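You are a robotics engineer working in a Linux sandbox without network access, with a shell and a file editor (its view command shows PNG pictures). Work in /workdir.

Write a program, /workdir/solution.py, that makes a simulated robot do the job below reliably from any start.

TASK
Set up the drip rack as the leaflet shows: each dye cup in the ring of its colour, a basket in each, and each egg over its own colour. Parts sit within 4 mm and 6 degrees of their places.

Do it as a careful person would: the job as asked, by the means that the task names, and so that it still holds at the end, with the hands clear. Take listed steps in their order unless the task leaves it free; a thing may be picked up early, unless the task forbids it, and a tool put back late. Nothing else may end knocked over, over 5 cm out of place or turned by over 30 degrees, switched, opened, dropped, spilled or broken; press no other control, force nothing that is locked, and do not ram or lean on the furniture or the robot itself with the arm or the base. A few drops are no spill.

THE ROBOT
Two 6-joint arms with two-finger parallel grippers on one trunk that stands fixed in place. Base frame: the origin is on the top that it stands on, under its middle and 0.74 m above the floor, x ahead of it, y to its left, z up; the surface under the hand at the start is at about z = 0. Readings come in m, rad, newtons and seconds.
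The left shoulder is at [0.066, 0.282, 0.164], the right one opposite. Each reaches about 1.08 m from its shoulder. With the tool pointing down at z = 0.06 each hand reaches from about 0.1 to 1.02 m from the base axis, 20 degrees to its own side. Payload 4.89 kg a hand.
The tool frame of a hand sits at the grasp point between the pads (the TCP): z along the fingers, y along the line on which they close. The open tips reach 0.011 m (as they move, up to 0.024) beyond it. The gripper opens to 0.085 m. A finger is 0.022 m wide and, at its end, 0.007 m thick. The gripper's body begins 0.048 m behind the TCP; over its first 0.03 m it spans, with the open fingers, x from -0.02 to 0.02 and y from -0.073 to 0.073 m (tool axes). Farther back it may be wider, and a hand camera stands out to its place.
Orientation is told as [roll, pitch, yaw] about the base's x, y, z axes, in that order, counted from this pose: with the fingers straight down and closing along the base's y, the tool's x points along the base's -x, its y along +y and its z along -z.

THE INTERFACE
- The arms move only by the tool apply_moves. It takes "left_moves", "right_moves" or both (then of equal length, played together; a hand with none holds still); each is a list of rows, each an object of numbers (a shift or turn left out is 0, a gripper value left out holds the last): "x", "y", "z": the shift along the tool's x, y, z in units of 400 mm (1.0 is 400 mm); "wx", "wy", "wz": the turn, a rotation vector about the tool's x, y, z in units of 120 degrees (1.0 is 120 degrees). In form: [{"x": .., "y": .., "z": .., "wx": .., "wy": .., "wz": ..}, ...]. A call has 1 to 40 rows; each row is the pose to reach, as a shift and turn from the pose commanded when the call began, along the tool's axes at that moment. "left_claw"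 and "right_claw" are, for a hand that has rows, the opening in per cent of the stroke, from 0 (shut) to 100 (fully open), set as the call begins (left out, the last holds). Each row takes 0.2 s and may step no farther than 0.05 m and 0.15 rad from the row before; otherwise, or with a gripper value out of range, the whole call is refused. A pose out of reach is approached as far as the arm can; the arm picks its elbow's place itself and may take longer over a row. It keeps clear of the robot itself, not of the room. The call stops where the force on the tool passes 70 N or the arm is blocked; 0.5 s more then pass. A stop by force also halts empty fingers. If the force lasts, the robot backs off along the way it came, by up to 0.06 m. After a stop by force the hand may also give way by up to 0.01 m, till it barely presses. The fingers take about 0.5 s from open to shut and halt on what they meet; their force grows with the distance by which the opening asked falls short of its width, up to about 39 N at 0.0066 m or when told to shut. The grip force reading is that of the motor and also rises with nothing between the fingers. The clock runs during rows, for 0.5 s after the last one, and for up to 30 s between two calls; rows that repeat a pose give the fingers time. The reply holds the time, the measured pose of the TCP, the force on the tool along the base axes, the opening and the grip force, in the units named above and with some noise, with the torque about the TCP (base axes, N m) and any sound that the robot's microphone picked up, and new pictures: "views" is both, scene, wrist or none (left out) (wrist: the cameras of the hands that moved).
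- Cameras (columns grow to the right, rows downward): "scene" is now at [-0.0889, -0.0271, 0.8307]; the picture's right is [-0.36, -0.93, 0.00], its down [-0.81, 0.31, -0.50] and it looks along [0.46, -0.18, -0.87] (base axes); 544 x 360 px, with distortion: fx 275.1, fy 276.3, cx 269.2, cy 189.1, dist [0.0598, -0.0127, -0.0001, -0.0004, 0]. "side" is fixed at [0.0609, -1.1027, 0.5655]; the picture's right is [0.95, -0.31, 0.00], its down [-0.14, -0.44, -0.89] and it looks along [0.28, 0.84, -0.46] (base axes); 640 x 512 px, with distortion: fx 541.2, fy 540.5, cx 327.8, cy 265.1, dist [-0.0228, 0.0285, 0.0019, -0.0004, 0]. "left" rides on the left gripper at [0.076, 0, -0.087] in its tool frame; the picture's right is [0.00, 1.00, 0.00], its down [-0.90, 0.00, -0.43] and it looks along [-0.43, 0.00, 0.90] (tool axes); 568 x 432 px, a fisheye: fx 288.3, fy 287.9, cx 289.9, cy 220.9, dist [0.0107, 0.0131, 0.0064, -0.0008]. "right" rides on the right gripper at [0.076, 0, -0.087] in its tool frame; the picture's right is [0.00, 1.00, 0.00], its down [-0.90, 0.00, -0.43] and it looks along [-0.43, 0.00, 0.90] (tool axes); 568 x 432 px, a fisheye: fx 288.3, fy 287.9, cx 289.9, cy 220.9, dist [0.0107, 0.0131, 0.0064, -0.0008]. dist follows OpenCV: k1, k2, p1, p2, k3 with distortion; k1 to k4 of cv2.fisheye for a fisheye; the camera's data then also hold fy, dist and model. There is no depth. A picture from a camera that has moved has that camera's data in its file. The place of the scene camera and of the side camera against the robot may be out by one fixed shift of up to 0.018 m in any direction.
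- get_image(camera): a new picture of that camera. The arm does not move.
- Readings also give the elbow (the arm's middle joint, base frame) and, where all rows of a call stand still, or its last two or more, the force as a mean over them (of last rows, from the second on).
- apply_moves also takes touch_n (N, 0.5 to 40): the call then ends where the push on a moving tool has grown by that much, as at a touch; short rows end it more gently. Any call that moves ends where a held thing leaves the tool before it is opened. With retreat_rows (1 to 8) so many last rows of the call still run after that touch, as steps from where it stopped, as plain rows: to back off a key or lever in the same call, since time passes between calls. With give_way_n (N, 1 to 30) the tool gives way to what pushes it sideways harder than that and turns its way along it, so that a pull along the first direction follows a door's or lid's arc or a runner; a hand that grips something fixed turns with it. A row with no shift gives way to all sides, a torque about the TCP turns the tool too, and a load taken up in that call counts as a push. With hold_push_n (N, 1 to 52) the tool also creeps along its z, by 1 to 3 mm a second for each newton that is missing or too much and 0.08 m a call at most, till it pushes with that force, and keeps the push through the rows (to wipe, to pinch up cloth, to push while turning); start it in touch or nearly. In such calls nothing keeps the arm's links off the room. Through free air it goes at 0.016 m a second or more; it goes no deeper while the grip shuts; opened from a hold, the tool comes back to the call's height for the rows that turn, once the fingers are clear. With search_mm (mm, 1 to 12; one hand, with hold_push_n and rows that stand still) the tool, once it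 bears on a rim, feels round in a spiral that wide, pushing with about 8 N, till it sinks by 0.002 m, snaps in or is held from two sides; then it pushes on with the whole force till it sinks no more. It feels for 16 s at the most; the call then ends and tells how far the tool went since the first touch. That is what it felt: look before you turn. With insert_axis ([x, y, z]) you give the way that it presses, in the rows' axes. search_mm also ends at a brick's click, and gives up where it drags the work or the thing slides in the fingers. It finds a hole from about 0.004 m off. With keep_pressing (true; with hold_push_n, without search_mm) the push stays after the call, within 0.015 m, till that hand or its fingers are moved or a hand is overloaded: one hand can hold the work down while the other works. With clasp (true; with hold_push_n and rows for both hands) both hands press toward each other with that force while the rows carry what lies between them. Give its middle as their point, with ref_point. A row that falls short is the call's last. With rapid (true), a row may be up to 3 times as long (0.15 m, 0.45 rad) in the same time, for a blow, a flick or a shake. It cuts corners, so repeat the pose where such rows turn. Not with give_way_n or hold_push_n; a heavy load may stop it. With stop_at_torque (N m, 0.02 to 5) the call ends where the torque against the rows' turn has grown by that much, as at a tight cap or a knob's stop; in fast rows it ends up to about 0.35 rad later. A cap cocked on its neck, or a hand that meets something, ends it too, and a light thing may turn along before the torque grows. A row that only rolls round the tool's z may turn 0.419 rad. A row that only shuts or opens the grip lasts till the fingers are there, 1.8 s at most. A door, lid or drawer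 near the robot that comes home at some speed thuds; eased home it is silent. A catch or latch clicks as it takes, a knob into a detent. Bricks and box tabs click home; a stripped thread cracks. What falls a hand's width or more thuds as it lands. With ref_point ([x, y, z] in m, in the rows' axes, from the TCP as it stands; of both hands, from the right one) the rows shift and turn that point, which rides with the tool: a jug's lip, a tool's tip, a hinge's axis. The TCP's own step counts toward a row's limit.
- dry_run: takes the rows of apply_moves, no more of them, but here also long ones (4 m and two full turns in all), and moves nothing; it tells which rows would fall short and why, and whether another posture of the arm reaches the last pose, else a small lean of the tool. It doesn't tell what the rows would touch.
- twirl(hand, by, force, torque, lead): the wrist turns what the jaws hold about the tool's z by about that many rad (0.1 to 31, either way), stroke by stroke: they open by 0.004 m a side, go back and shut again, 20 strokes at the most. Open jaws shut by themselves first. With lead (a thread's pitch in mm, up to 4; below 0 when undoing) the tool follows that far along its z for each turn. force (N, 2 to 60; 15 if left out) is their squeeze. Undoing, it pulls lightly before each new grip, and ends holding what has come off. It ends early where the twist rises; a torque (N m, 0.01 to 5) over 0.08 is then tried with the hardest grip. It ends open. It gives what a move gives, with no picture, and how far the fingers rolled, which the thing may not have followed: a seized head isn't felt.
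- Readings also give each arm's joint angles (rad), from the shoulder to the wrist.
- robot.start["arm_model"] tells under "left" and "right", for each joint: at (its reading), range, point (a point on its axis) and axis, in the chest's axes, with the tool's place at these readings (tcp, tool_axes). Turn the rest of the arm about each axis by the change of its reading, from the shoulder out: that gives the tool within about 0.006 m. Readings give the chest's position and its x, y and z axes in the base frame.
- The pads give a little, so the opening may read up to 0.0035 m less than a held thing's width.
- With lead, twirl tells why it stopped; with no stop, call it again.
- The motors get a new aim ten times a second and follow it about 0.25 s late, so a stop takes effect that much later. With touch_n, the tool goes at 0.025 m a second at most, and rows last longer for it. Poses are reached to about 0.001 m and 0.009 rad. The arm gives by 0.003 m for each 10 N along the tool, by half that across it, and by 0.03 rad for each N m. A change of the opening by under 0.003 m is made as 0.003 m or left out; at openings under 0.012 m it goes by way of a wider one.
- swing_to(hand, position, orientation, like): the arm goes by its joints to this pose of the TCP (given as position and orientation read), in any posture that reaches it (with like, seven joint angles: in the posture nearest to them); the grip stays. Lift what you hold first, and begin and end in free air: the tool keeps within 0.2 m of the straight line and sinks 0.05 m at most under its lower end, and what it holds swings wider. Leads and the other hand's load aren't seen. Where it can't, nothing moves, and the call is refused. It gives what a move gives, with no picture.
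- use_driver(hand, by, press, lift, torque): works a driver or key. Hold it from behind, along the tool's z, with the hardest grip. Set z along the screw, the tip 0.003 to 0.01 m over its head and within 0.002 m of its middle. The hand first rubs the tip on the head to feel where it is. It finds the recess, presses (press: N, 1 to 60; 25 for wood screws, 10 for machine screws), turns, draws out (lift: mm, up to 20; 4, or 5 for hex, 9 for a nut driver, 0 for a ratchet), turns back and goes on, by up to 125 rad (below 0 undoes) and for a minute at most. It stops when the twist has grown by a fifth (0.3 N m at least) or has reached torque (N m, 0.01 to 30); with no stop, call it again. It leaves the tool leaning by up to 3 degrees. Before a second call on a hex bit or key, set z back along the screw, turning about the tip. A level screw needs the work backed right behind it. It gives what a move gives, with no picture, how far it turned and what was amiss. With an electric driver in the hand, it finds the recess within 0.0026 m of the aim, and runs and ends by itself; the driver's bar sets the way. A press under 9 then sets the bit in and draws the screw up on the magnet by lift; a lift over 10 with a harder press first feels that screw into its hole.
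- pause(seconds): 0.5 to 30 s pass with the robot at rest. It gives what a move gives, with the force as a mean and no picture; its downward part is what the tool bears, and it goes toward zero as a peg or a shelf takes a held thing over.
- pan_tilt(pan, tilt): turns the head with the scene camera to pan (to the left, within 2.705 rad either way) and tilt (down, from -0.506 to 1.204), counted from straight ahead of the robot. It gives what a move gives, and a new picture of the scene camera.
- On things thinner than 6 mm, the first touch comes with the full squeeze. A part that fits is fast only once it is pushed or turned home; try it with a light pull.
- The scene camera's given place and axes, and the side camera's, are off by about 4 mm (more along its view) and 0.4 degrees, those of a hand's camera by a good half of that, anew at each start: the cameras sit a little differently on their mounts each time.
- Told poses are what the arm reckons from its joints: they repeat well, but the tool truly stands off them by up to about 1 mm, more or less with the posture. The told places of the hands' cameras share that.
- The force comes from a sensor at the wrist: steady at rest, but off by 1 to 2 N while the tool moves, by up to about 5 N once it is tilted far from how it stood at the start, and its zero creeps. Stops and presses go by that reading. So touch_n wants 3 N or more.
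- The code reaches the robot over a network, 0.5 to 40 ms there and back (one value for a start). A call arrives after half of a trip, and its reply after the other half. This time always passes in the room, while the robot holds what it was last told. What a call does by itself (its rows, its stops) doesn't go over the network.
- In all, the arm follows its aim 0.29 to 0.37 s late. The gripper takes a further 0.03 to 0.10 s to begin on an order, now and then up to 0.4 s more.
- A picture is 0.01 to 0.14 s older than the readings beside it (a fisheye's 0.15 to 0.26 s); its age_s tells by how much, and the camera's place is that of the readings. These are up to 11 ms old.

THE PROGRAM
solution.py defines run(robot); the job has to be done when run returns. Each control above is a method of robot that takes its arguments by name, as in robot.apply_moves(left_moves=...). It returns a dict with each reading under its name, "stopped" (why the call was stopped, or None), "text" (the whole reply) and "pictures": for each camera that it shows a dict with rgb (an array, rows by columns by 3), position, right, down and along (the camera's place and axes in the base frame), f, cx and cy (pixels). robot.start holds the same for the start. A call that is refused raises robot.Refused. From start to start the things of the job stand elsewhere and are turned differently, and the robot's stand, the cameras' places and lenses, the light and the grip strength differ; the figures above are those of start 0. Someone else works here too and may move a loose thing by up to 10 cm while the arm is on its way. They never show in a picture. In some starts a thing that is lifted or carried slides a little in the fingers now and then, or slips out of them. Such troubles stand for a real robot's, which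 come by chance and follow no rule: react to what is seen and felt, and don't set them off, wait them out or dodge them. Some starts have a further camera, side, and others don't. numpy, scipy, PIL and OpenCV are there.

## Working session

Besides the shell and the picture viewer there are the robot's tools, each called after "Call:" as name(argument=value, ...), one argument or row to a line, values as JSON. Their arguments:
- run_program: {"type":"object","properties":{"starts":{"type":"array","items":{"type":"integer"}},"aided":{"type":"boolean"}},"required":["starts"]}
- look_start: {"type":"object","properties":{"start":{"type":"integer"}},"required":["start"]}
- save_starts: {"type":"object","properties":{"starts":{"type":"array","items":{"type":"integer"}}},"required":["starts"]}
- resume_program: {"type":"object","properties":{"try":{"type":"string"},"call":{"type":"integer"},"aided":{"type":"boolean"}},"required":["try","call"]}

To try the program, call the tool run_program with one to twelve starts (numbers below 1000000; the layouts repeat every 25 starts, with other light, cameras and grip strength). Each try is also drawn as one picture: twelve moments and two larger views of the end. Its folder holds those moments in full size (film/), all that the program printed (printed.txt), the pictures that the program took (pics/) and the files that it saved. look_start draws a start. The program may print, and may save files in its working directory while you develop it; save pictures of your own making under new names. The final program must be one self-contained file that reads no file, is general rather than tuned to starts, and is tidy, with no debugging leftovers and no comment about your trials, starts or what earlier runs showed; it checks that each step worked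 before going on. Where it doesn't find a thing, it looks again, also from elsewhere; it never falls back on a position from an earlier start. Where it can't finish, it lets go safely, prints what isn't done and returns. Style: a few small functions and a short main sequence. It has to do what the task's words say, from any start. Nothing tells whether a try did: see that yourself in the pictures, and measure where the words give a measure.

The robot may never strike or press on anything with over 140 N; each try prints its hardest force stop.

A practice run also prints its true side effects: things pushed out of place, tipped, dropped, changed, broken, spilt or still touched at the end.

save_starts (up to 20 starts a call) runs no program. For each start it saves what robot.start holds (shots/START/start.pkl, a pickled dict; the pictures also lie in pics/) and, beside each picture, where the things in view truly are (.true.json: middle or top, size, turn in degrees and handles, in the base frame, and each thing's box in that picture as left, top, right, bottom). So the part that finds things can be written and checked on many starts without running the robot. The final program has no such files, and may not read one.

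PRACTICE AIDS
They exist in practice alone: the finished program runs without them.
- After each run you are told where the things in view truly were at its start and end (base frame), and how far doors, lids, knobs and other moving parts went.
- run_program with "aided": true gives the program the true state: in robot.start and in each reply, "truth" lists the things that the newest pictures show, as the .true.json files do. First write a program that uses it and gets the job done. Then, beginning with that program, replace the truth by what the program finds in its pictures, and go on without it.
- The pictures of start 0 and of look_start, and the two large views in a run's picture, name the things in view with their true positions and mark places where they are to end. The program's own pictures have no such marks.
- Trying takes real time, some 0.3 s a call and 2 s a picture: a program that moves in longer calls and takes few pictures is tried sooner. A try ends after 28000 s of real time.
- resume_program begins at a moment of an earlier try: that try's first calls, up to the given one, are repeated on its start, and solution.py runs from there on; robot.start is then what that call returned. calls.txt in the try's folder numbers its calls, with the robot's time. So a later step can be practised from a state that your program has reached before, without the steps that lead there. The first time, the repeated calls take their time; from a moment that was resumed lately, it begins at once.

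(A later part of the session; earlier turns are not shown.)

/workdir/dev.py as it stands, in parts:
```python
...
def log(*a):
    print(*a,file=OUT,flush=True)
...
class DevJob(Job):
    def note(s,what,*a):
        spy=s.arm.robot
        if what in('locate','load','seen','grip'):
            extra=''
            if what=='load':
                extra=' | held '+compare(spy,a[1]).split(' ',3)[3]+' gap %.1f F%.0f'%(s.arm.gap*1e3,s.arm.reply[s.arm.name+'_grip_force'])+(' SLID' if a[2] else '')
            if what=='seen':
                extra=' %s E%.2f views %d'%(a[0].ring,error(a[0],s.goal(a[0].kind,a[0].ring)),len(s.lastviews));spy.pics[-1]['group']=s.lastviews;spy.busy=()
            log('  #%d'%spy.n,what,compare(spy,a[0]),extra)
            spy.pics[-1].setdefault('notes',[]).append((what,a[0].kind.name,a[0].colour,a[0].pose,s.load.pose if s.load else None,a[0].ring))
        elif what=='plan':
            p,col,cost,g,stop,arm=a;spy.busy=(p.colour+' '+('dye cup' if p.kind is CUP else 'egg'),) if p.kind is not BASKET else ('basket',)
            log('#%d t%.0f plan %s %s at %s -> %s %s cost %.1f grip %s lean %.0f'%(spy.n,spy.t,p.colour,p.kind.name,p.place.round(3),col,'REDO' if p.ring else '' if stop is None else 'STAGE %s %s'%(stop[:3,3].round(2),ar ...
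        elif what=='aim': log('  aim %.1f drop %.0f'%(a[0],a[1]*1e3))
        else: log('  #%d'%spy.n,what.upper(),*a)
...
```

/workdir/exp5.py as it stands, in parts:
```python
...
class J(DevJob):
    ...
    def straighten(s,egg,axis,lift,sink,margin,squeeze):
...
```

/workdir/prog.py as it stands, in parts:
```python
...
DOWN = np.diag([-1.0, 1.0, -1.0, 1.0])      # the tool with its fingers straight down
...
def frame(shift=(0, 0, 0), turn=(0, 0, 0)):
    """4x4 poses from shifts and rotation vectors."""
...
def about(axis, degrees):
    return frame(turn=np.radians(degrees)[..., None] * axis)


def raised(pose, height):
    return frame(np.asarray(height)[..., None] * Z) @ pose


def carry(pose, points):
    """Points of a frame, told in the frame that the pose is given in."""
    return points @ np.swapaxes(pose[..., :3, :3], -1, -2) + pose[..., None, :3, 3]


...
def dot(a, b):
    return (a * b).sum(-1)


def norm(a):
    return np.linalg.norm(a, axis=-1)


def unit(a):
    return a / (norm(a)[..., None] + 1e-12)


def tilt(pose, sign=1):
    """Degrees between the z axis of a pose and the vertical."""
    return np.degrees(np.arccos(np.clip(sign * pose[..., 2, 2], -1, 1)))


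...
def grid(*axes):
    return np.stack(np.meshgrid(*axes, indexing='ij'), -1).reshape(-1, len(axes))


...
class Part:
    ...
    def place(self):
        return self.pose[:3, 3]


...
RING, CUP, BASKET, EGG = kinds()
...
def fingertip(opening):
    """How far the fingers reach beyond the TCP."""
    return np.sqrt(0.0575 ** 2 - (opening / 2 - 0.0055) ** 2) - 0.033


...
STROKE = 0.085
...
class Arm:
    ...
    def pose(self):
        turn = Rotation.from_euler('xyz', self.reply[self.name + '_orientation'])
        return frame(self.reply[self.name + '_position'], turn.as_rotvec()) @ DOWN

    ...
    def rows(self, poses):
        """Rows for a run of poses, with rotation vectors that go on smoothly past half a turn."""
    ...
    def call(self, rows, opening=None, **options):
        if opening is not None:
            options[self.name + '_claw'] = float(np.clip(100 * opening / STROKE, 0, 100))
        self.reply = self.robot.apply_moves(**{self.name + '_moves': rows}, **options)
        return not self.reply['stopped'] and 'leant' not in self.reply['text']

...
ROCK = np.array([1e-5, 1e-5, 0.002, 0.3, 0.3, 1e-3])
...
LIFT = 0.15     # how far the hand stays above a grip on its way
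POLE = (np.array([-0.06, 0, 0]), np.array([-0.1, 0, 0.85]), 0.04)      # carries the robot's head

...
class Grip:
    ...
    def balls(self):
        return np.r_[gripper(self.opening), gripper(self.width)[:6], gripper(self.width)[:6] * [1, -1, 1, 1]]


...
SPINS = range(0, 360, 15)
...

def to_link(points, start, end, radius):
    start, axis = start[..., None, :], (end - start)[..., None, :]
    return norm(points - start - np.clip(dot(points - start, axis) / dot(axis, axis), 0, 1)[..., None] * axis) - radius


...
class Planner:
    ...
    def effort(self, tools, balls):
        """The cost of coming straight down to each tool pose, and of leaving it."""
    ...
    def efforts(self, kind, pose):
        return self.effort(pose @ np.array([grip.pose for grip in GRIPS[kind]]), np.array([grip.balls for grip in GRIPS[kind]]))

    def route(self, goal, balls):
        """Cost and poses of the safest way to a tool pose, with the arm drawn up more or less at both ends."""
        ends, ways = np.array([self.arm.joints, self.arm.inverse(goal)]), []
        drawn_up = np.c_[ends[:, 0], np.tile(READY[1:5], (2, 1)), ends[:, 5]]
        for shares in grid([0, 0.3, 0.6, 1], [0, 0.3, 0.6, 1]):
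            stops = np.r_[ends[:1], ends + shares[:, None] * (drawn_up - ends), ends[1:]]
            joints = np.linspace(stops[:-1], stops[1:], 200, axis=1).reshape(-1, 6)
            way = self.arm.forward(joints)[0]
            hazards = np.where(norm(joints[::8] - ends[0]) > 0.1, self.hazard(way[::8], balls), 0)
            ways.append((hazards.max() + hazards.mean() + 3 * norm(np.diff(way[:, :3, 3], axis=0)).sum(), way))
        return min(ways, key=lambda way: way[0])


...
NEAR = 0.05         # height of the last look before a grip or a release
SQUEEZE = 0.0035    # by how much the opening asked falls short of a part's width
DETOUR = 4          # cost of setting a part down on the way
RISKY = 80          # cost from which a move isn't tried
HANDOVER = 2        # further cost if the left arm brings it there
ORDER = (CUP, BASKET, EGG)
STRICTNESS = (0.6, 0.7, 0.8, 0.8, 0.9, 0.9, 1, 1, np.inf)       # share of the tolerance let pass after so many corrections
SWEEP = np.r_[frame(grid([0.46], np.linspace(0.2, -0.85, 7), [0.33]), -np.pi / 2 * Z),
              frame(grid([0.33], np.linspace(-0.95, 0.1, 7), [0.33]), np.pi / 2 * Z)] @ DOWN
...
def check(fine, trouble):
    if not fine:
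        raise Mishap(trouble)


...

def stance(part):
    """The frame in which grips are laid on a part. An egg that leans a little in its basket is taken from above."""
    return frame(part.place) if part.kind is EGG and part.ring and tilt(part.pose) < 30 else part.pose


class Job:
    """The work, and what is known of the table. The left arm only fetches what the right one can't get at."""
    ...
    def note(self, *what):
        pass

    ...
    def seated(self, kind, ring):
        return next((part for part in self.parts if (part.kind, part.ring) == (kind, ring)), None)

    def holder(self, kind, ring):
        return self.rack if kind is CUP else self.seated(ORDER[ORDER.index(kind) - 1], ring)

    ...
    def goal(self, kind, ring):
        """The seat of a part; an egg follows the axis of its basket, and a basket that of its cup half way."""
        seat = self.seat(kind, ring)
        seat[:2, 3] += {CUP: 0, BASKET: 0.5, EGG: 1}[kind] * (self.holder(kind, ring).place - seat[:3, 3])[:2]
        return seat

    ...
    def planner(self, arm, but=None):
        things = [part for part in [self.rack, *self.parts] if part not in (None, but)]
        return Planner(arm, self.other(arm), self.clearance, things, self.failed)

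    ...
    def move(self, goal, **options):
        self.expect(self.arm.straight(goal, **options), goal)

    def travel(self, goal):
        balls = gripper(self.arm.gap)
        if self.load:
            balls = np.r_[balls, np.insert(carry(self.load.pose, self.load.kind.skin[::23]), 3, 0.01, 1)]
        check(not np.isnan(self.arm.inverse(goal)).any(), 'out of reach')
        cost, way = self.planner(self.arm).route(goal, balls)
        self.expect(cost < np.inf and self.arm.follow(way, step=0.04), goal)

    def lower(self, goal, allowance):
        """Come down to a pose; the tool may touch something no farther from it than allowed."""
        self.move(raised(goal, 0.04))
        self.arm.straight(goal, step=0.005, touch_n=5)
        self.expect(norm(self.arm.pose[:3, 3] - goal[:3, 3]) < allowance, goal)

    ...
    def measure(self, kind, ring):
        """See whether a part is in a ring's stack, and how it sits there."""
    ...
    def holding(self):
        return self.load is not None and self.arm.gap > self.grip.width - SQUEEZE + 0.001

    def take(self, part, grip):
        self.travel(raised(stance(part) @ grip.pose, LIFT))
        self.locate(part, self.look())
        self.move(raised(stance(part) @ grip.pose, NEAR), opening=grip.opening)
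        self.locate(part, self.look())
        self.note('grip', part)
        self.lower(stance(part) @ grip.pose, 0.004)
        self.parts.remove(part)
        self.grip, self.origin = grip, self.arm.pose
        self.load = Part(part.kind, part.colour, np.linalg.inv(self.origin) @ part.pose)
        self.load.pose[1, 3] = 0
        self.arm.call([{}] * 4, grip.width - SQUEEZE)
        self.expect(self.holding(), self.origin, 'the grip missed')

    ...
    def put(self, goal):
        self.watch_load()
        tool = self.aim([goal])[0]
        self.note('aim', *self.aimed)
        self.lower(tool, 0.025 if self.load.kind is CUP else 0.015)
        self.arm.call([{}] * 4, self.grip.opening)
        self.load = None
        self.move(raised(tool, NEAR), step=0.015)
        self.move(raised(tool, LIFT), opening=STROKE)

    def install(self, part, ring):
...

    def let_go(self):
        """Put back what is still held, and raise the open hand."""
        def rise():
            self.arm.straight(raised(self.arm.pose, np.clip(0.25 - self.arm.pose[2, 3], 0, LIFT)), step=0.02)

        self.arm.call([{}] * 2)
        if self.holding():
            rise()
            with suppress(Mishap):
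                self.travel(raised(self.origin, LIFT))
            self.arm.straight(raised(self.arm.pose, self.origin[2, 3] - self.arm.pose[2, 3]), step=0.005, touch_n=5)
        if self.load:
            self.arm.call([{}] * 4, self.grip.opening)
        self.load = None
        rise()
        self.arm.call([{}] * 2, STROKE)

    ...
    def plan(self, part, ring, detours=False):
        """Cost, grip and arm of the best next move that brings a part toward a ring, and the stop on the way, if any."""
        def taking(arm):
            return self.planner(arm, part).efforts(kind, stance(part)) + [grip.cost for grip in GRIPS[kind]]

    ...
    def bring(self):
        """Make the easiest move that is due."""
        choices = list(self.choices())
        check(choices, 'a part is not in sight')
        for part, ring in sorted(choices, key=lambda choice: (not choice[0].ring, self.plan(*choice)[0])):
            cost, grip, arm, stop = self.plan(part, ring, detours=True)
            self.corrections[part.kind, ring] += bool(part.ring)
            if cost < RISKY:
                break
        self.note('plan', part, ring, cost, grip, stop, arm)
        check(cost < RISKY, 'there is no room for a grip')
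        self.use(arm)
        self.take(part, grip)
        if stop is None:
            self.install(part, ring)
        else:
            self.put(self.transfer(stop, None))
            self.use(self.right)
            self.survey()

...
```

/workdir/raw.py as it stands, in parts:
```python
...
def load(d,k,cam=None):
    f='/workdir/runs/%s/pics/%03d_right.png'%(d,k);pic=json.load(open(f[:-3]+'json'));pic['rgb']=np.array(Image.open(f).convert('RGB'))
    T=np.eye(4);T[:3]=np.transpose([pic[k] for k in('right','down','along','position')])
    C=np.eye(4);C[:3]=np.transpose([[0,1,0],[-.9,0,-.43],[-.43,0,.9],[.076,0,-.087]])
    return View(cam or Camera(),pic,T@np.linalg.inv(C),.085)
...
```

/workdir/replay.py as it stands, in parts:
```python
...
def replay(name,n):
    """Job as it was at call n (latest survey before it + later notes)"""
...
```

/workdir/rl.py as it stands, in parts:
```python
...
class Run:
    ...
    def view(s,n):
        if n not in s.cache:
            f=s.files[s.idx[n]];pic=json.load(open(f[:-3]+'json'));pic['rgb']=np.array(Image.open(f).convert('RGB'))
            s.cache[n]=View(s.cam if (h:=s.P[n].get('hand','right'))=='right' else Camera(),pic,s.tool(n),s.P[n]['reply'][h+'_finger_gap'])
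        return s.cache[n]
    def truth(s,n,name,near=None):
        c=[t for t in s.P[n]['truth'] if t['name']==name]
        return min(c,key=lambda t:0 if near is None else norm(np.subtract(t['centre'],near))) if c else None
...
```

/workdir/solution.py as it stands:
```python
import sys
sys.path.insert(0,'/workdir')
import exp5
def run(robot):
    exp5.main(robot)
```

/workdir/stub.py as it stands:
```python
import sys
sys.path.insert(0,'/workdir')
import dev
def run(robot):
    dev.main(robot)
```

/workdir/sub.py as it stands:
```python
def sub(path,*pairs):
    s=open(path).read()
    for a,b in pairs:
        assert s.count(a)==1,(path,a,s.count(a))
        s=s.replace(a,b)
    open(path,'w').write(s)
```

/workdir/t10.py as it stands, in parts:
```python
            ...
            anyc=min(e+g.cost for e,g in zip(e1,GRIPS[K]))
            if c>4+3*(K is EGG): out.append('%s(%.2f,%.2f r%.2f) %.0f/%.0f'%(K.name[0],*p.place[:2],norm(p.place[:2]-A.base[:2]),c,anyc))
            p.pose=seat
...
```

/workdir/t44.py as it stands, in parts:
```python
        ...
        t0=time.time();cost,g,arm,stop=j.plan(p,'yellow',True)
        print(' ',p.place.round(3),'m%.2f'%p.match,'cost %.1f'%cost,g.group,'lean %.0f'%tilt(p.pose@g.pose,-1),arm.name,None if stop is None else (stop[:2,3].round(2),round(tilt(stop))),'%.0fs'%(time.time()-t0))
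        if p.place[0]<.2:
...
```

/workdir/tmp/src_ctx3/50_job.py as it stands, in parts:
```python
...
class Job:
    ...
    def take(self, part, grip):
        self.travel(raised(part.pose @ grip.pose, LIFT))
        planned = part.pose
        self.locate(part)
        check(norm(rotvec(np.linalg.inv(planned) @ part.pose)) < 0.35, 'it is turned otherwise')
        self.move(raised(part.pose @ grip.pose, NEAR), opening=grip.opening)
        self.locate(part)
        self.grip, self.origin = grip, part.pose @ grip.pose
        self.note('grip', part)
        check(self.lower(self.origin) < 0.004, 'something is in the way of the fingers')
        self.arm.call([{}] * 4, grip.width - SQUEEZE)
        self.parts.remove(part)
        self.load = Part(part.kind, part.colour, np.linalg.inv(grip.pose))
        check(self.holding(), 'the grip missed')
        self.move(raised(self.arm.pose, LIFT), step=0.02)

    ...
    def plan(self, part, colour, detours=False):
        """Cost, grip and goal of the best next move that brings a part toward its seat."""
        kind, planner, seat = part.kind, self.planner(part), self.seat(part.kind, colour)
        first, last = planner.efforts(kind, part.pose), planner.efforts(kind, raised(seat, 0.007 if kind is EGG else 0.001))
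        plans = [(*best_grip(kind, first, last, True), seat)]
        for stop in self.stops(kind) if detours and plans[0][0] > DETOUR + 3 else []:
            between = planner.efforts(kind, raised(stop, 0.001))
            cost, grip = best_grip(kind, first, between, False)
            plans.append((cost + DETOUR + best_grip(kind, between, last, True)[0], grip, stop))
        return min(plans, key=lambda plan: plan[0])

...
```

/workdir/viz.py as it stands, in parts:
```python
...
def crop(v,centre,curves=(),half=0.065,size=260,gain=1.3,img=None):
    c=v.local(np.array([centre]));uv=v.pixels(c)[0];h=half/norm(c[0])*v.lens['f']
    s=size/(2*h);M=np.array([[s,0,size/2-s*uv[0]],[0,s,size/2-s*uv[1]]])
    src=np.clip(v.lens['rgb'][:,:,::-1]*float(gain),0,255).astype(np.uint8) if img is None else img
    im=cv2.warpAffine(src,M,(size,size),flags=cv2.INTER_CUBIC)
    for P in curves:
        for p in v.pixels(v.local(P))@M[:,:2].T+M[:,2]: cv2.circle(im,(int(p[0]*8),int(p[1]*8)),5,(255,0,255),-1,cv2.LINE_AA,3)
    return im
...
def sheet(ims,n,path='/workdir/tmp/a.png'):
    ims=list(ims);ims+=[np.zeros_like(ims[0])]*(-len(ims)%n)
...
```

```bash
cd /workdir && cat > t60.py <<'E'
import glob,re,numpy as np
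for d in sorted(glob.glob('runs/*/log.txt')):
    F={'cup':[],'basket':[],'egg':[]};G={'cup':[],'basket':[],'egg':[]};n=0;sl=[];last=None;slid=[]
    for l in open(d):
        m=re.search(r' grip \w+ (cup|basket|egg)',l)
        if m and 'plan' not in l: n+=1;last=m[1]
        m=re.search(r'load \w+ (cup|basket|egg).*gap ([\d.]+) F(-?\d+)',l)
        if m: F[m[1]].append(int(m[3]));G[m[1]].append(float(m[2]))
        if 'left the tool' in l or 'slipped out' in l: sl.append('%s@%d'%(last,n))
        if 'SLID' in l: slid.append('%s@%d'%(last,n))
    if n and F['cup']: print(d[5:-8].ljust(14),'n=%2d'%n,' '.join('%s %s/%s'%(k[0],'%d-%d'%(min(v),max(v)),'%.1f'%np.median(G[k])) for k,v in F.items() if v),'OUT' if sl else '',*sl,'SLID' if slid else '',*slid[:4])
E
python t60.py
```

```text
011_start2     n= 3 c 17-22/67.1  
011_start3     n=17 c 17-18/67.6 b 17-19/74.3 e 7-11/42.0  
011_start4     n=17 c 19-20/66.4 b 20-21/74.4 e 8-12/41.9  
011_start5     n=13 c 18-19/67.0 b 17-19/74.0 e 5-6/42.4  
011_start6     n=17 c 18-19/66.7 b 17-19/74.5 e 4-7/41.5  
011_start7     n=14 c 17-18/66.7 b 17-18/73.7 e 7-13/42.1  
011_start8     n=16 c 17-18/67.1 b 16-18/74.2 e 9-14/41.9 OUT cup@4 cup@4 
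014_start1     n= 6 c 20-20/67.2 b 20-20/73.9  
014_start10    n= 7 c 4-6/66.6 b 20-21/74.4  
014_start11    n= 8 c 17-18/66.9 b 17-18/74.1 OUT cup@4 cup@4 
014_start12    n= 4 c 17-19/66.9  SLID cup@3
014_start14    n= 2 c 18-18/66.7 OUT cup@2 cup@2 
014_start15    n= 6 c 17-19/67.2 b 18-18/74.2  SLID cup@2 cup@3 cup@4
014_start2     n= 4 c 16-21/66.3  
014_start9     n= 7 c 18-18/67.2 b 17-18/73.6  
015_start1     n=16 c 20-21/66.8 b 16-20/73.9 e 11-15/42.0  
015_start10    n=10 c 4-6/66.6 b 3-21/74.4 e 8-8/42.4  
015_start12    n=19 c 17-19/67.5 b 17-19/74.5 e 5-7/42.0  
015_start14    n=19 c 17-20/66.7 b 17-19/74.5 e 8-13/42.1  SLID cup@2
015_start2     n=15 c 17-21/66.3  SLID cup@3 cup@3
015_start9     n=17 c 17-18/67.4 b 17-18/74.3 e 10-14/42.1  SLID egg@11
017_start10    n=43 c 4-7/67.4 b 4-21/74.4 e 5-13/42.0  SLID basket@8
017_start16    n=45 c 17-20/67.3 b 16-18/74.5 e 8-14/42.1  SLID cup@4
017_start2     n=43 c 16-21/67.1 b 16-21/74.1 e 5-18/42.1  SLID egg@18
021_start20    n= 6 c 19-21/67.1 b 17-18/74.9  SLID cup@2
022_start20    n=16 c 20-21/66.6 b 18-21/74.3  
023_start700   n=16 c 17-20/66.8 b 18-20/74.2 e 7-11/42.4  
023_start703   n=17 c 17-18/66.6 b 17-18/74.2 e 7-14/42.0  
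023_start704   n= 4 c 17-18/67.2 OUT cup@1 
023_start707   n=18 c 15-17/67.1 b 15-18/74.4 e 5-13/42.0  
023_start708   n=26 c 3-7/66.8 b 20-21/74.6 e 6-12/41.9 OUT cup@1 cup@2 cup@8 SLID egg@18
023_start709   n=16 c 18-20/67.2 b 19-20/74.4 e 11-15/41.9  SLID egg@14
023_start711   n=18 c 17-18/66.8 b 17-19/74.4 e 4-8/42.4  
023_start713   n=20 c 16-17/67.2 b 18-24/74.8 e 11-18/42.0  SLID egg@14
023_start724   n=18 c 18-18/67.3 b 17-18/74.5 e 8-12/42.1  SLID cup@2
024_start0     n= 4 c 18-18/67.5 b 18-19/74.7 e 10-11/41.8  
024_start1     n= 4 c 19-20/67.2 b 18-19/74.3 e 11-12/41.8  
024_start12    n= 4 c 18-19/67.5 b 18-18/74.5 e 6-7/42.0  
024_start14    n= 3 c 18-19/66.3 b 18-19/74.5 e 12-12/42.1  
024_start20    n= 3 c 19-19/67.1 b 20-21/74.3 e 7-9/42.5  SLID cup@1
024_start3     n= 3 c 18-18/67.6 b 18-18/74.5 e 10-11/42.0  
024_start5     n= 3 c 18-19/66.7 b 18-19/74.8 e 6-6/42.4  
024_start6     n= 3 c 17-18/66.7 b 17-18/74.8 e 8-9/42.0  SLID cup@1
024_start7     n= 4 c 17-17/66.3 b 18-18/74.5 e 7-13/42.3  SLID egg@3
```

```bash
cd /workdir && ls runs/023_start704 runs/023_start704/film | head -40; cat rl.py; cat viz.py | head -40
```

```text
runs/023_start704:
calls.txt
film
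film.png
log.pkl
log.txt
pics
printed.txt
solution.py

runs/023_start704/film:
00_0s.png
01_38s.png
02_78s.png
03_147s.png
04_224s.png
05_318s.png
06_445s.png
07_617s.png
08_813s.png
09_1006s.png
10_1176s.png
11_1371s.png
from prog import *
import pickle,json,glob,os
from PIL import Image
class Run:
    def __init__(s,name):
        s.dir=glob.glob('/workdir/runs/'+name)[0];s.L=pickle.load(open(s.dir+'/log.pkl','rb'));s.P={p['n']:p for p in s.L['pics']}
        s.cam=Camera();s.cam.mount[:]=s.L['mount'];s.files=sorted([f for f in glob.glob(s.dir+'/pics/*.png') if f.endswith(('_right.png','_left.png')) and not os.path.basename(f).startswith('000_')],key=lambda f:int(os.path.basename(f).split('_')[0]))
        s.files=s.files[-len(s.L['pics']):];s.idx={p['n']:i for i,p in enumerate(s.L['pics'])};s.cache={}
        s.view(s.L['pics'][3]['n'])
    def tool(s,n):
        r=s.P[n]['reply'];h=s.P[n].get('hand','right');return frame(r[h+'_position'],Rotation.from_euler('xyz',r[h+'_orientation']).as_rotvec())@DOWN
    def view(s,n):
        if n not in s.cache:
            f=s.files[s.idx[n]];pic=json.load(open(f[:-3]+'json'));pic['rgb']=np.array(Image.open(f).convert('RGB'))
            s.cache[n]=View(s.cam if (h:=s.P[n].get('hand','right'))=='right' else Camera(),pic,s.tool(n),s.P[n]['reply'][h+'_finger_gap'])
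        return s.cache[n]
    def truth(s,n,name,near=None):
        c=[t for t in s.P[n]['truth'] if t['name']==name]
        return min(c,key=lambda t:0 if near is None else norm(np.subtract(t['centre'],near))) if c else None
    def notes(s,what=None,kind=None):
        for n,p in s.P.items():
            for w,k,col,pose,load,ring in p.get('notes',[]):
                if what in(None,w) and kind in(None,k) and k!='rack': yield n,Part({'cup':CUP,'egg':EGG,'basket':BASKET}[k],col,pose,ring=ring if isinstance(ring,str) else 'x'*(ring>0)),load
from prog import *
def crop(v,centre,curves=(),half=0.065,size=260,gain=1.3,img=None):
    c=v.local(np.array([centre]));uv=v.pixels(c)[0];h=half/norm(c[0])*v.lens['f']
    s=size/(2*h);M=np.array([[s,0,size/2-s*uv[0]],[0,s,size/2-s*uv[1]]])
    src=np.clip(v.lens['rgb'][:,:,::-1]*float(gain),0,255).astype(np.uint8) if img is None else img
    im=cv2.warpAffine(src,M,(size,size),flags=cv2.INTER_CUBIC)
    for P in curves:
        for p in v.pixels(v.local(P))@M[:,:2].T+M[:,2]: cv2.circle(im,(int(p[0]*8),int(p[1]*8)),5,(255,0,255),-1,cv2.LINE_AA,3)
    return im
def rims(v,p):
    return [carry(v.told@v.mount,v.outline(v.local(carry(p.pose,o.points)))[0]) for o in p.kind.outlines]
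def sheet(ims,n,path='/workdir/tmp/a.png'):
    ims=list(ims);ims+=[np.zeros_like(ims[0])]*(-len(ims)%n)
    cv2.imwrite(path,np.vstack([np.hstack(ims[i:i+n]) for i in range(0,len(ims),n)]))
```

```bash
cd /workdir && cat > t61.py <<'E'
from rl import *
from viz import *
R=Run('023_start704')
ns=[n for n in R.P if n>212 and R.truth(n,'blue dye cup')]
print(len(R.P),len(ns),R.truth(ns[0],'blue dye cup'))
c=np.array(R.truth(ns[0],'blue dye cup')['centre'])
ims=[]
for n in ns[:15]:
    v=R.view(n);im=crop(v,c,half=.15,size=220);cv2.putText(im,str(n),(3,14),0,.5,(255,255,255));ims.append(im)
sheet(ims,5)
print([t for t in R.P[ns[0]]['truth'] if t['name']=='leaflet'])
E
python t61.py
```

```text
258 180 {'name': 'blue dye cup', 'centre': [0.653, -0.059, 0.034], 'size': [0.068, 0.068, 0.075], 'yaw': -42.0, 'tilt': 85, 'foot_top_z': [-0.009, 0.076]}
[]
```

View /workdir/tmp/a.png

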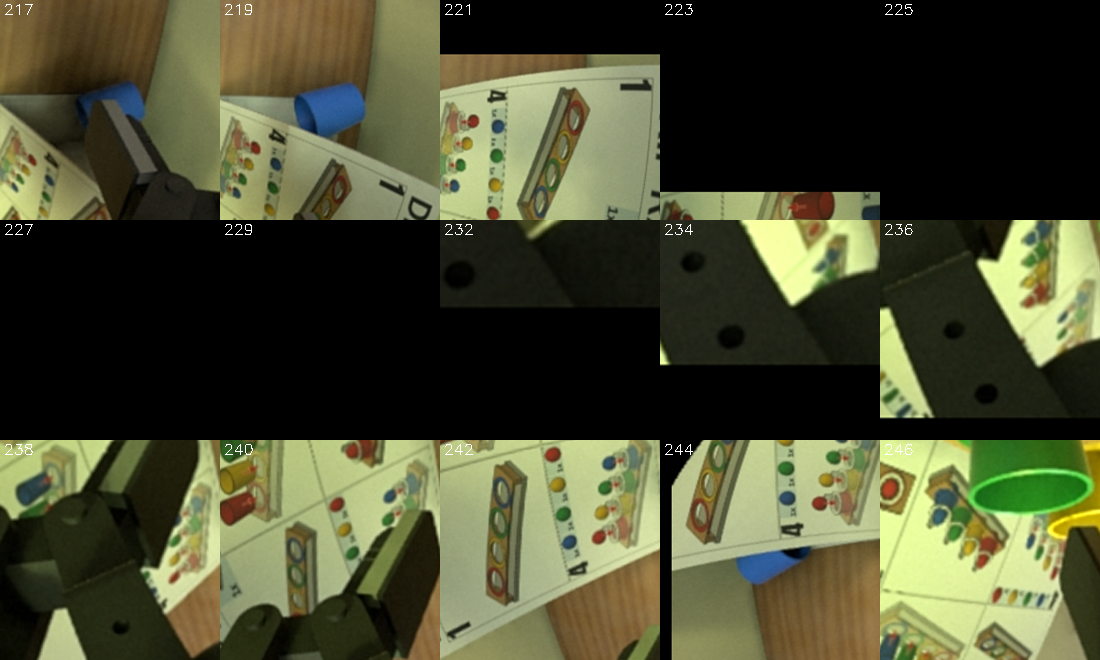

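```bash
cd /workdir && cp -r src src_ctx6 && cat > p70.py <<'E'
from sub import sub
sub('src/50_job.py',
("""SQUEEZE = 0.0035    # by how much the opening asked falls short of a part's width
""",""),
("""STRICTNESS = (0.6, 0.7, 0.8, 0.8, 0.9, 0.9, 1, 1, np.inf)       # share of the tolerance let pass after so many corrections
""","""SQUEEZE = {CUP: 0.005, BASKET: 0.005, EGG: 0.0035}      # by how much the opening asked falls short of the width
STRICTNESS = (0.55, 0.55, 0.6, 0.6, 0.7, 0.7, 0.8, 0.9, 1, np.inf)  # share of the tolerance let pass, by corrections made
"""),
('''def stance(part):
    """The frame in which grips are laid on a part. An egg that leans a little in its basket is taken from above."""
    return frame(part.place) if part.kind is EGG and part.ring and tilt(part.pose) < 30 else part.pose


''',''),
("self.arm.gap > self.grip.width - SQUEEZE + 0.001","self.arm.gap > self.grip.width - 0.7 * SQUEEZE[self.load.kind]"),
("raised(stance(part) @ grip.pose, LIFT)","raised(part.pose @ grip.pose, LIFT)"),
("raised(stance(part) @ grip.pose, NEAR)","raised(part.pose @ grip.pose, NEAR)"),
("self.lower(stance(part) @ grip.pose, 0.004)","self.lower(part.pose @ grip.pose, 0.004)"),
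("grip.width - SQUEEZE)","grip.width - SQUEEZE[part.kind])"),
("efforts(kind, stance(part))","efforts(kind, part.pose)"),
('''    def let_go(self):
''','''    def straighten(self, egg):
        """Take an egg by its sides where it sits, and rock it upright. The grip draws its basket toward the middle."""
        turn = unit(np.cross(egg.pose[:3, 2], Z)) * np.radians(tilt(egg.pose))
        pivot = egg.place + EGG.pivot * egg.pose[:3, 2]
        tool = self.planner(self.arm, egg).rocking(egg, pivot, turn, self.holder(EGG, egg.ring).place[2] + 0.003)
        check(tool is not None, 'there is no room for a grip')
        side = unit(tool[:3, 1] * [1, 1, 0])
        pull = 0.5 * dot(self.goal(BASKET, egg.ring)[:3, 3] - pivot, side) * side
        tool, pivot = frame(pull) @ tool, pivot + pull
        self.note('rock', egg, tool, pull)
        self.travel(raised(tool, 0.08))
        self.move(raised(tool, NEAR), opening=PINCH.opening)
        self.lower(tool, 0.004)
        self.parts.remove(egg)
        way = frame(pivot, np.linspace(0.1, 1.1, 11).clip(max=1)[:, None] * turn) @ frame(-pivot) @ self.arm.pose
        self.arm.call([{}] * 4, PINCH.width - SQUEEZE[EGG])
        self.arm.call(self.arm.rows(way))
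        self.release(PINCH)
        self.measure(EGG, egg.ring)

    def let_go(self):
'''),
('''        self.arm.call([{}] * 4, self.grip.opening)
        self.load = None
        self.move(raised(tool, NEAR), step=0.015)
        self.move(raised(tool, LIFT), opening=STROKE)
''','''        self.release(self.grip)

    def release(self, grip):
        tool = self.arm.pose
        self.arm.call([{}] * 4, grip.opening)
        self.load = None
        self.move(raised(tool, NEAR), step=0.015)
        self.move(raised(tool, LIFT), opening=STROKE)
'''),
('''            cost, grip, arm, stop = self.plan(part, ring, detours=True)
            self.corrections[part.kind, ring] += bool(part.ring)
''','''            self.corrections[part.kind, ring] += bool(part.ring)
            if part.kind is EGG and part.ring and tilt(part.pose) < 30:
                return self.straighten(part)
            cost, grip, arm, stop = self.plan(part, ring, detours=True)
'''),
)
sub('src/40_plan.py',
('''

def to_link(''','''PINCH = Grip(DOWN @ frame(-fingertip(0.042) * Z), 0.042, 0.054, 0, (), True)     # with the fingertips at an egg's middle


def to_link('''),
('''    def route(self''','''    def rocking(self, egg, pivot, turn, floor):
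        """The best tool pose, if any, for turning an egg about a pivot with the fingers as low as a floor allows."""
        spins, heights = grid(SPINS, np.linspace(-0.002, 0.008, 11)).T
        firsts = frame(egg.place + heights[:, None] * egg.pose[:3, 2], -turn / 2) @ about(Z, spins) @ PINCH.pose
        costs = heights / 0.001
        for tools in firsts, frame(pivot, turn) @ frame(-pivot) @ firsts:
            lowest = (carry(tools, PINCH.balls[:, :3])[..., 2] - PINCH.balls[:, 3]).min(1)
            costs += np.where(lowest > floor, self.effort(tools, PINCH.balls) / 2, np.inf)
        return firsts[np.argmin(costs)] if costs.min() < RISKY else None

    def route(self'''),
("POLE = (","RISKY = 80      # cost from which a move isn't tried\nPOLE = ("),
)
sub('src/50_job.py',("RISKY = 80          # cost from which a move isn't tried\n",""))
sub('dev.py',("tilt(stance(p)@g.pose,-1)","tilt(p.pose@g.pose,-1)"),
("        elif what=='aim':","""        elif what=='rock':
            spy.busy=(a[0].colour+' egg','basket');log('#%d t%.0f ROCK %s tilt %.1f lean %.1f askew %.1f pull %.1f up %.1f'%(spy.n,spy.t,a[0].colour,tilt(a[0].pose),tilt(a[1],-1),np.degrees(a[1][2,1]),norm(a[2])*1e3,(a[1][2,3]-a[0].place[2]-fingertip(.042))*1e3))
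        elif what=='aim':"""))
E
python p70.py && sh build.sh && python -c "import prog" && sed -n '/^SPINS/,/^def to_link/p' prog.py && cat replay.py | head -40
```

```text
SPINS = range(0, 360, 15)
GRIPS = {CUP: grips(CUP, 0.0345 * Z, 0.017, 0.0675, STROKE, SPINS),
         BASKET: grips(BASKET, -0.001 * Z, 0.009, 0.074, STROKE, SPINS)
         + grips(BASKET, -0.001 * Z, 0.005, 0.074, STROKE, SPINS, 2, final=False),
         EGG: grips(EGG, 0 * Z, 0.006, 0.0425, 0.064, SPINS, corner=0.005)
         + grips(EGG, 0 * Z, 0.002, 0.042, 0.054, SPINS, 3)
         + grips(EGG, 0 * Z, 0.012, 0.055, 0.072, [0], 4, axes=about(X, 90), final=False)}
PINCH = Grip(DOWN @ frame(-fingertip(0.042) * Z), 0.042, 0.054, 0, (), True)     # with the fingertips at an egg's middle


def to_link(points, start, end, radius):
from rl import *
import re
class R0: start=pickle.load(open('/workdir/shots/0/start.pkl','rb'))
def replay(name,n):
    """Job as it was at call n (latest survey before it + later notes)"""
    r=Run(name);L=open(r.dir+'/log.txt').read();ns=list(r.P)
    end=max(int(m) for m in re.findall(r'^#(\d+) survey',L,re.M) if int(m)<=n);first=end==int(re.findall(r'^#(\d+) survey',L,re.M)[0])
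    sw=[k for k in ns if k<=end and (first or abs(r.tool(k)[2,3]-.33)<.005)][-(18 if first else 14):]
    V=[r.view(k) for k in sw];j=Job(R0);j.right.camera=r.cam;j.slots=r.L['slots']
    K=Kind('rack',[Outline(o.points+j.slots[c]+RING_HEIGHT*Z,o.opens,c) for c in COLOURS for o in RING.outlines],box((-0.048,-0.19,0.002),(0.048,0.19,RING_HEIGHT),0.008),(),[],round=False)
    j.rack=Part(K,'',r.L['rack'])
    def seat(upto): return list({(p.kind,p.ring):p for k,p,l in r.notes('seen') if k<=upto and p.ring}.values())
    j.parts=seat(end)
    for kind,colour,count in [(k,c,1) for k in (CUP,EGG) for c in COLOURS]+[(BASKET,'white',4)]:
        count-=sum((p.kind,p.colour)==(kind,colour) for p in j.parts);j.parts+=find(kind,colour,V,j.parts,count) if count else []
    j.room=Room(V,[j.rack,*j.parts],j.arm.base);j.clearance=j.room.clearance
    taken=[p for k,p,l in r.notes('grip') if end<k<=n]
    j.parts=seat(n)+[p for p in j.parts if not p.ring and all(norm(p.place-q.place)>.02 for q in taken)]
    k=max(k for k in ns if k<=n);j.arm.reply=r.P[k]['reply'];r.cache={}
    return j,r
def heightmap(j,path='/workdir/tmp/a.png',marks=()):
    h=(j.room.space<=0).sum(2)*Room.VOXEL;im=cv2.applyColorMap(np.uint8(np.clip(h/.3,0,1)*255),cv2.COLORMAP_TURBO);im[h==0]=40
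    im=cv2.resize(im,None,fx=4,fy=4,interpolation=0)
    for p in [*(q.place for q in j.parts),*marks]: cv2.circle(im,((p-Room.CORNER)/Room.VOXEL*4).astype(int)[1::-1].tolist(),6,(255,255,255),2)
    im=im[::-1,::-1]
    if path: cv2.imwrite(path,im)
    return im
```

```bash
cd /workdir && cat > t62.py <<'E'
from replay import *
import sys,time
rng=np.random.default_rng(0)
for name in sys.argv[1:]:
    j,r=replay(name,9999)
    out=[];t0=time.time()
    for ring in COLOURS:
        egg=j.seated(EGG,ring);keep=egg.pose.copy();b=j.holder(EGG,ring)
        for t in (5,12,20,29):
            s=''
            for a in range(0,360,45):
                piv=keep[:3,3]+EGG.pivot*keep[:3,2]
                egg.pose=frame(piv)@about(Z,a)@about(Y,t)@frame(-EGG.pivot*Z)
                turn=unit(np.cross(egg.pose[:3,2],Z))*np.radians(tilt(egg.pose))
                pl=j.planner(j.arm,egg);tool=pl.rocking(egg,piv,turn,b.place[2]+.003)
                s+=' ---' if tool is None else ' %.0f/%.0f'%(np.degrees(tool[2,1]),pl.effort(tool[None],PINCH.balls)[0])
            out.append('%s %d:%s'%(ring[0],t,s))
        egg.pose=keep
    print(name,'%.2fs each'%((time.time()-t0)/128));print('\n'.join(out[1::2]))
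E
python t62.py 023_start700 023_start724 023_start713
```

```text
023_start700 0.50s each
r 12: 0/1 0/3 -5/2 -2/1 -0/1 -0/1 4/2 2/1
r 29: 0/1 -4/2 10/3 -4/2 -0/1 4/2 10/3 -4/4
y 12: 0/2 0/2 -4/2 -0/2 -0/2 -0/2 4/2 2/1
y 29: 0/2 -4/2 -10/3 -4/2 -0/1 -0/1 7/2 -7/2
g 12: 0/2 0/2 -5/2 -0/2 -0/2 -0/2 4/2 2/1
g 29: 0/1 -4/2 -10/4 -4/2 -0/1 4/2 10/3 -4/3
b 12: 0/2 -2/1 -4/2 -0/2 -0/2 -0/2 4/2 -0/2
b 29: 0/2 -4/3 -10/3 -4/2 -0/1 -4/2 -10/3 4/2
023_start724 0.51s each
r 12: 0/1 0/3 4/2 -0/1 -0/1 -0/1 -4/2 -0/1
r 29: 0/1 -4/3 -7/2 -0/1 -0/1 4/2 7/2 4/2
y 12: 0/2 0/2 -4/2 -0/1 -0/1 -0/2 4/2 2/1
y 29: 0/1 -4/2 -10/3 4/2 -0/1 4/2 10/3 -4/3
g 12: 0/1 -2/1 4/2 -0/1 -0/1 2/1 -4/2 -0/1
g 29: 0/2 -7/2 7/2 -0/1 -0/2 4/2 -7/3 4/2
b 12: 0/1 0/1 -4/2 -2/1 -0/1 -0/1 4/2 2/1
b 29: 0/1 -4/2 10/4 -4/2 -0/1 -0/1 10/3 7/2
023_start713 0.48s each
r 12: 0/2 0/2 -4/2 0/2 -0/2 -0/2 4/2 2/1
r 29: 0/2 4/2 10/4 -4/2 -0/2 -4/2 10/3 4/3
y 12: 0/2 -2/1 -4/2 0/1 -0/1 -0/1 4/2 -0/2
y 29: 0/1 -7/2 -10/3 0/1 -0/1 -4/2 10/4 4/2
g 12: 0/2 -0/2 -5/2 0/1 -0/2 -0/2 4/2 -2/1
g 29: 0/1 -4/2 -10/3 -4/2 -0/1 -4/2 10/3 -4/3
b 12: 0/2 2/1 -4/2 0/1 -0/2 -0/2 4/2 -0/2
b 29: 0/1 -4/3 -10/3 -4/2 -0/1 -4/2 10/3 -4/2
```

```bash
cd /workdir && grep -h END runs/023_*/log.txt; free -m; cp stub.py solution.py
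```

```text
END calls 584 t 1242 rss 300 MB cpu 141 s
END calls 608 t 1289 rss 296 MB cpu 135 s
END calls 625 t 1371 rss 296 MB cpu 218 s
END calls 549 t 1210 rss 302 MB cpu 113 s
END calls 903 t 1950 rss 303 MB cpu 247 s
END calls 633 t 1364 rss 301 MB cpu 162 s
END calls 664 t 1489 rss 295 MB cpu 164 s
END calls 687 t 1527 rss 300 MB cpu 166 s
END calls 651 t 1382 rss 303 MB cpu 146 s
               total        used        free      shared  buff/cache   available
Mem:            3984         349        3530          13         354        3635
Swap:              0           0           0
```

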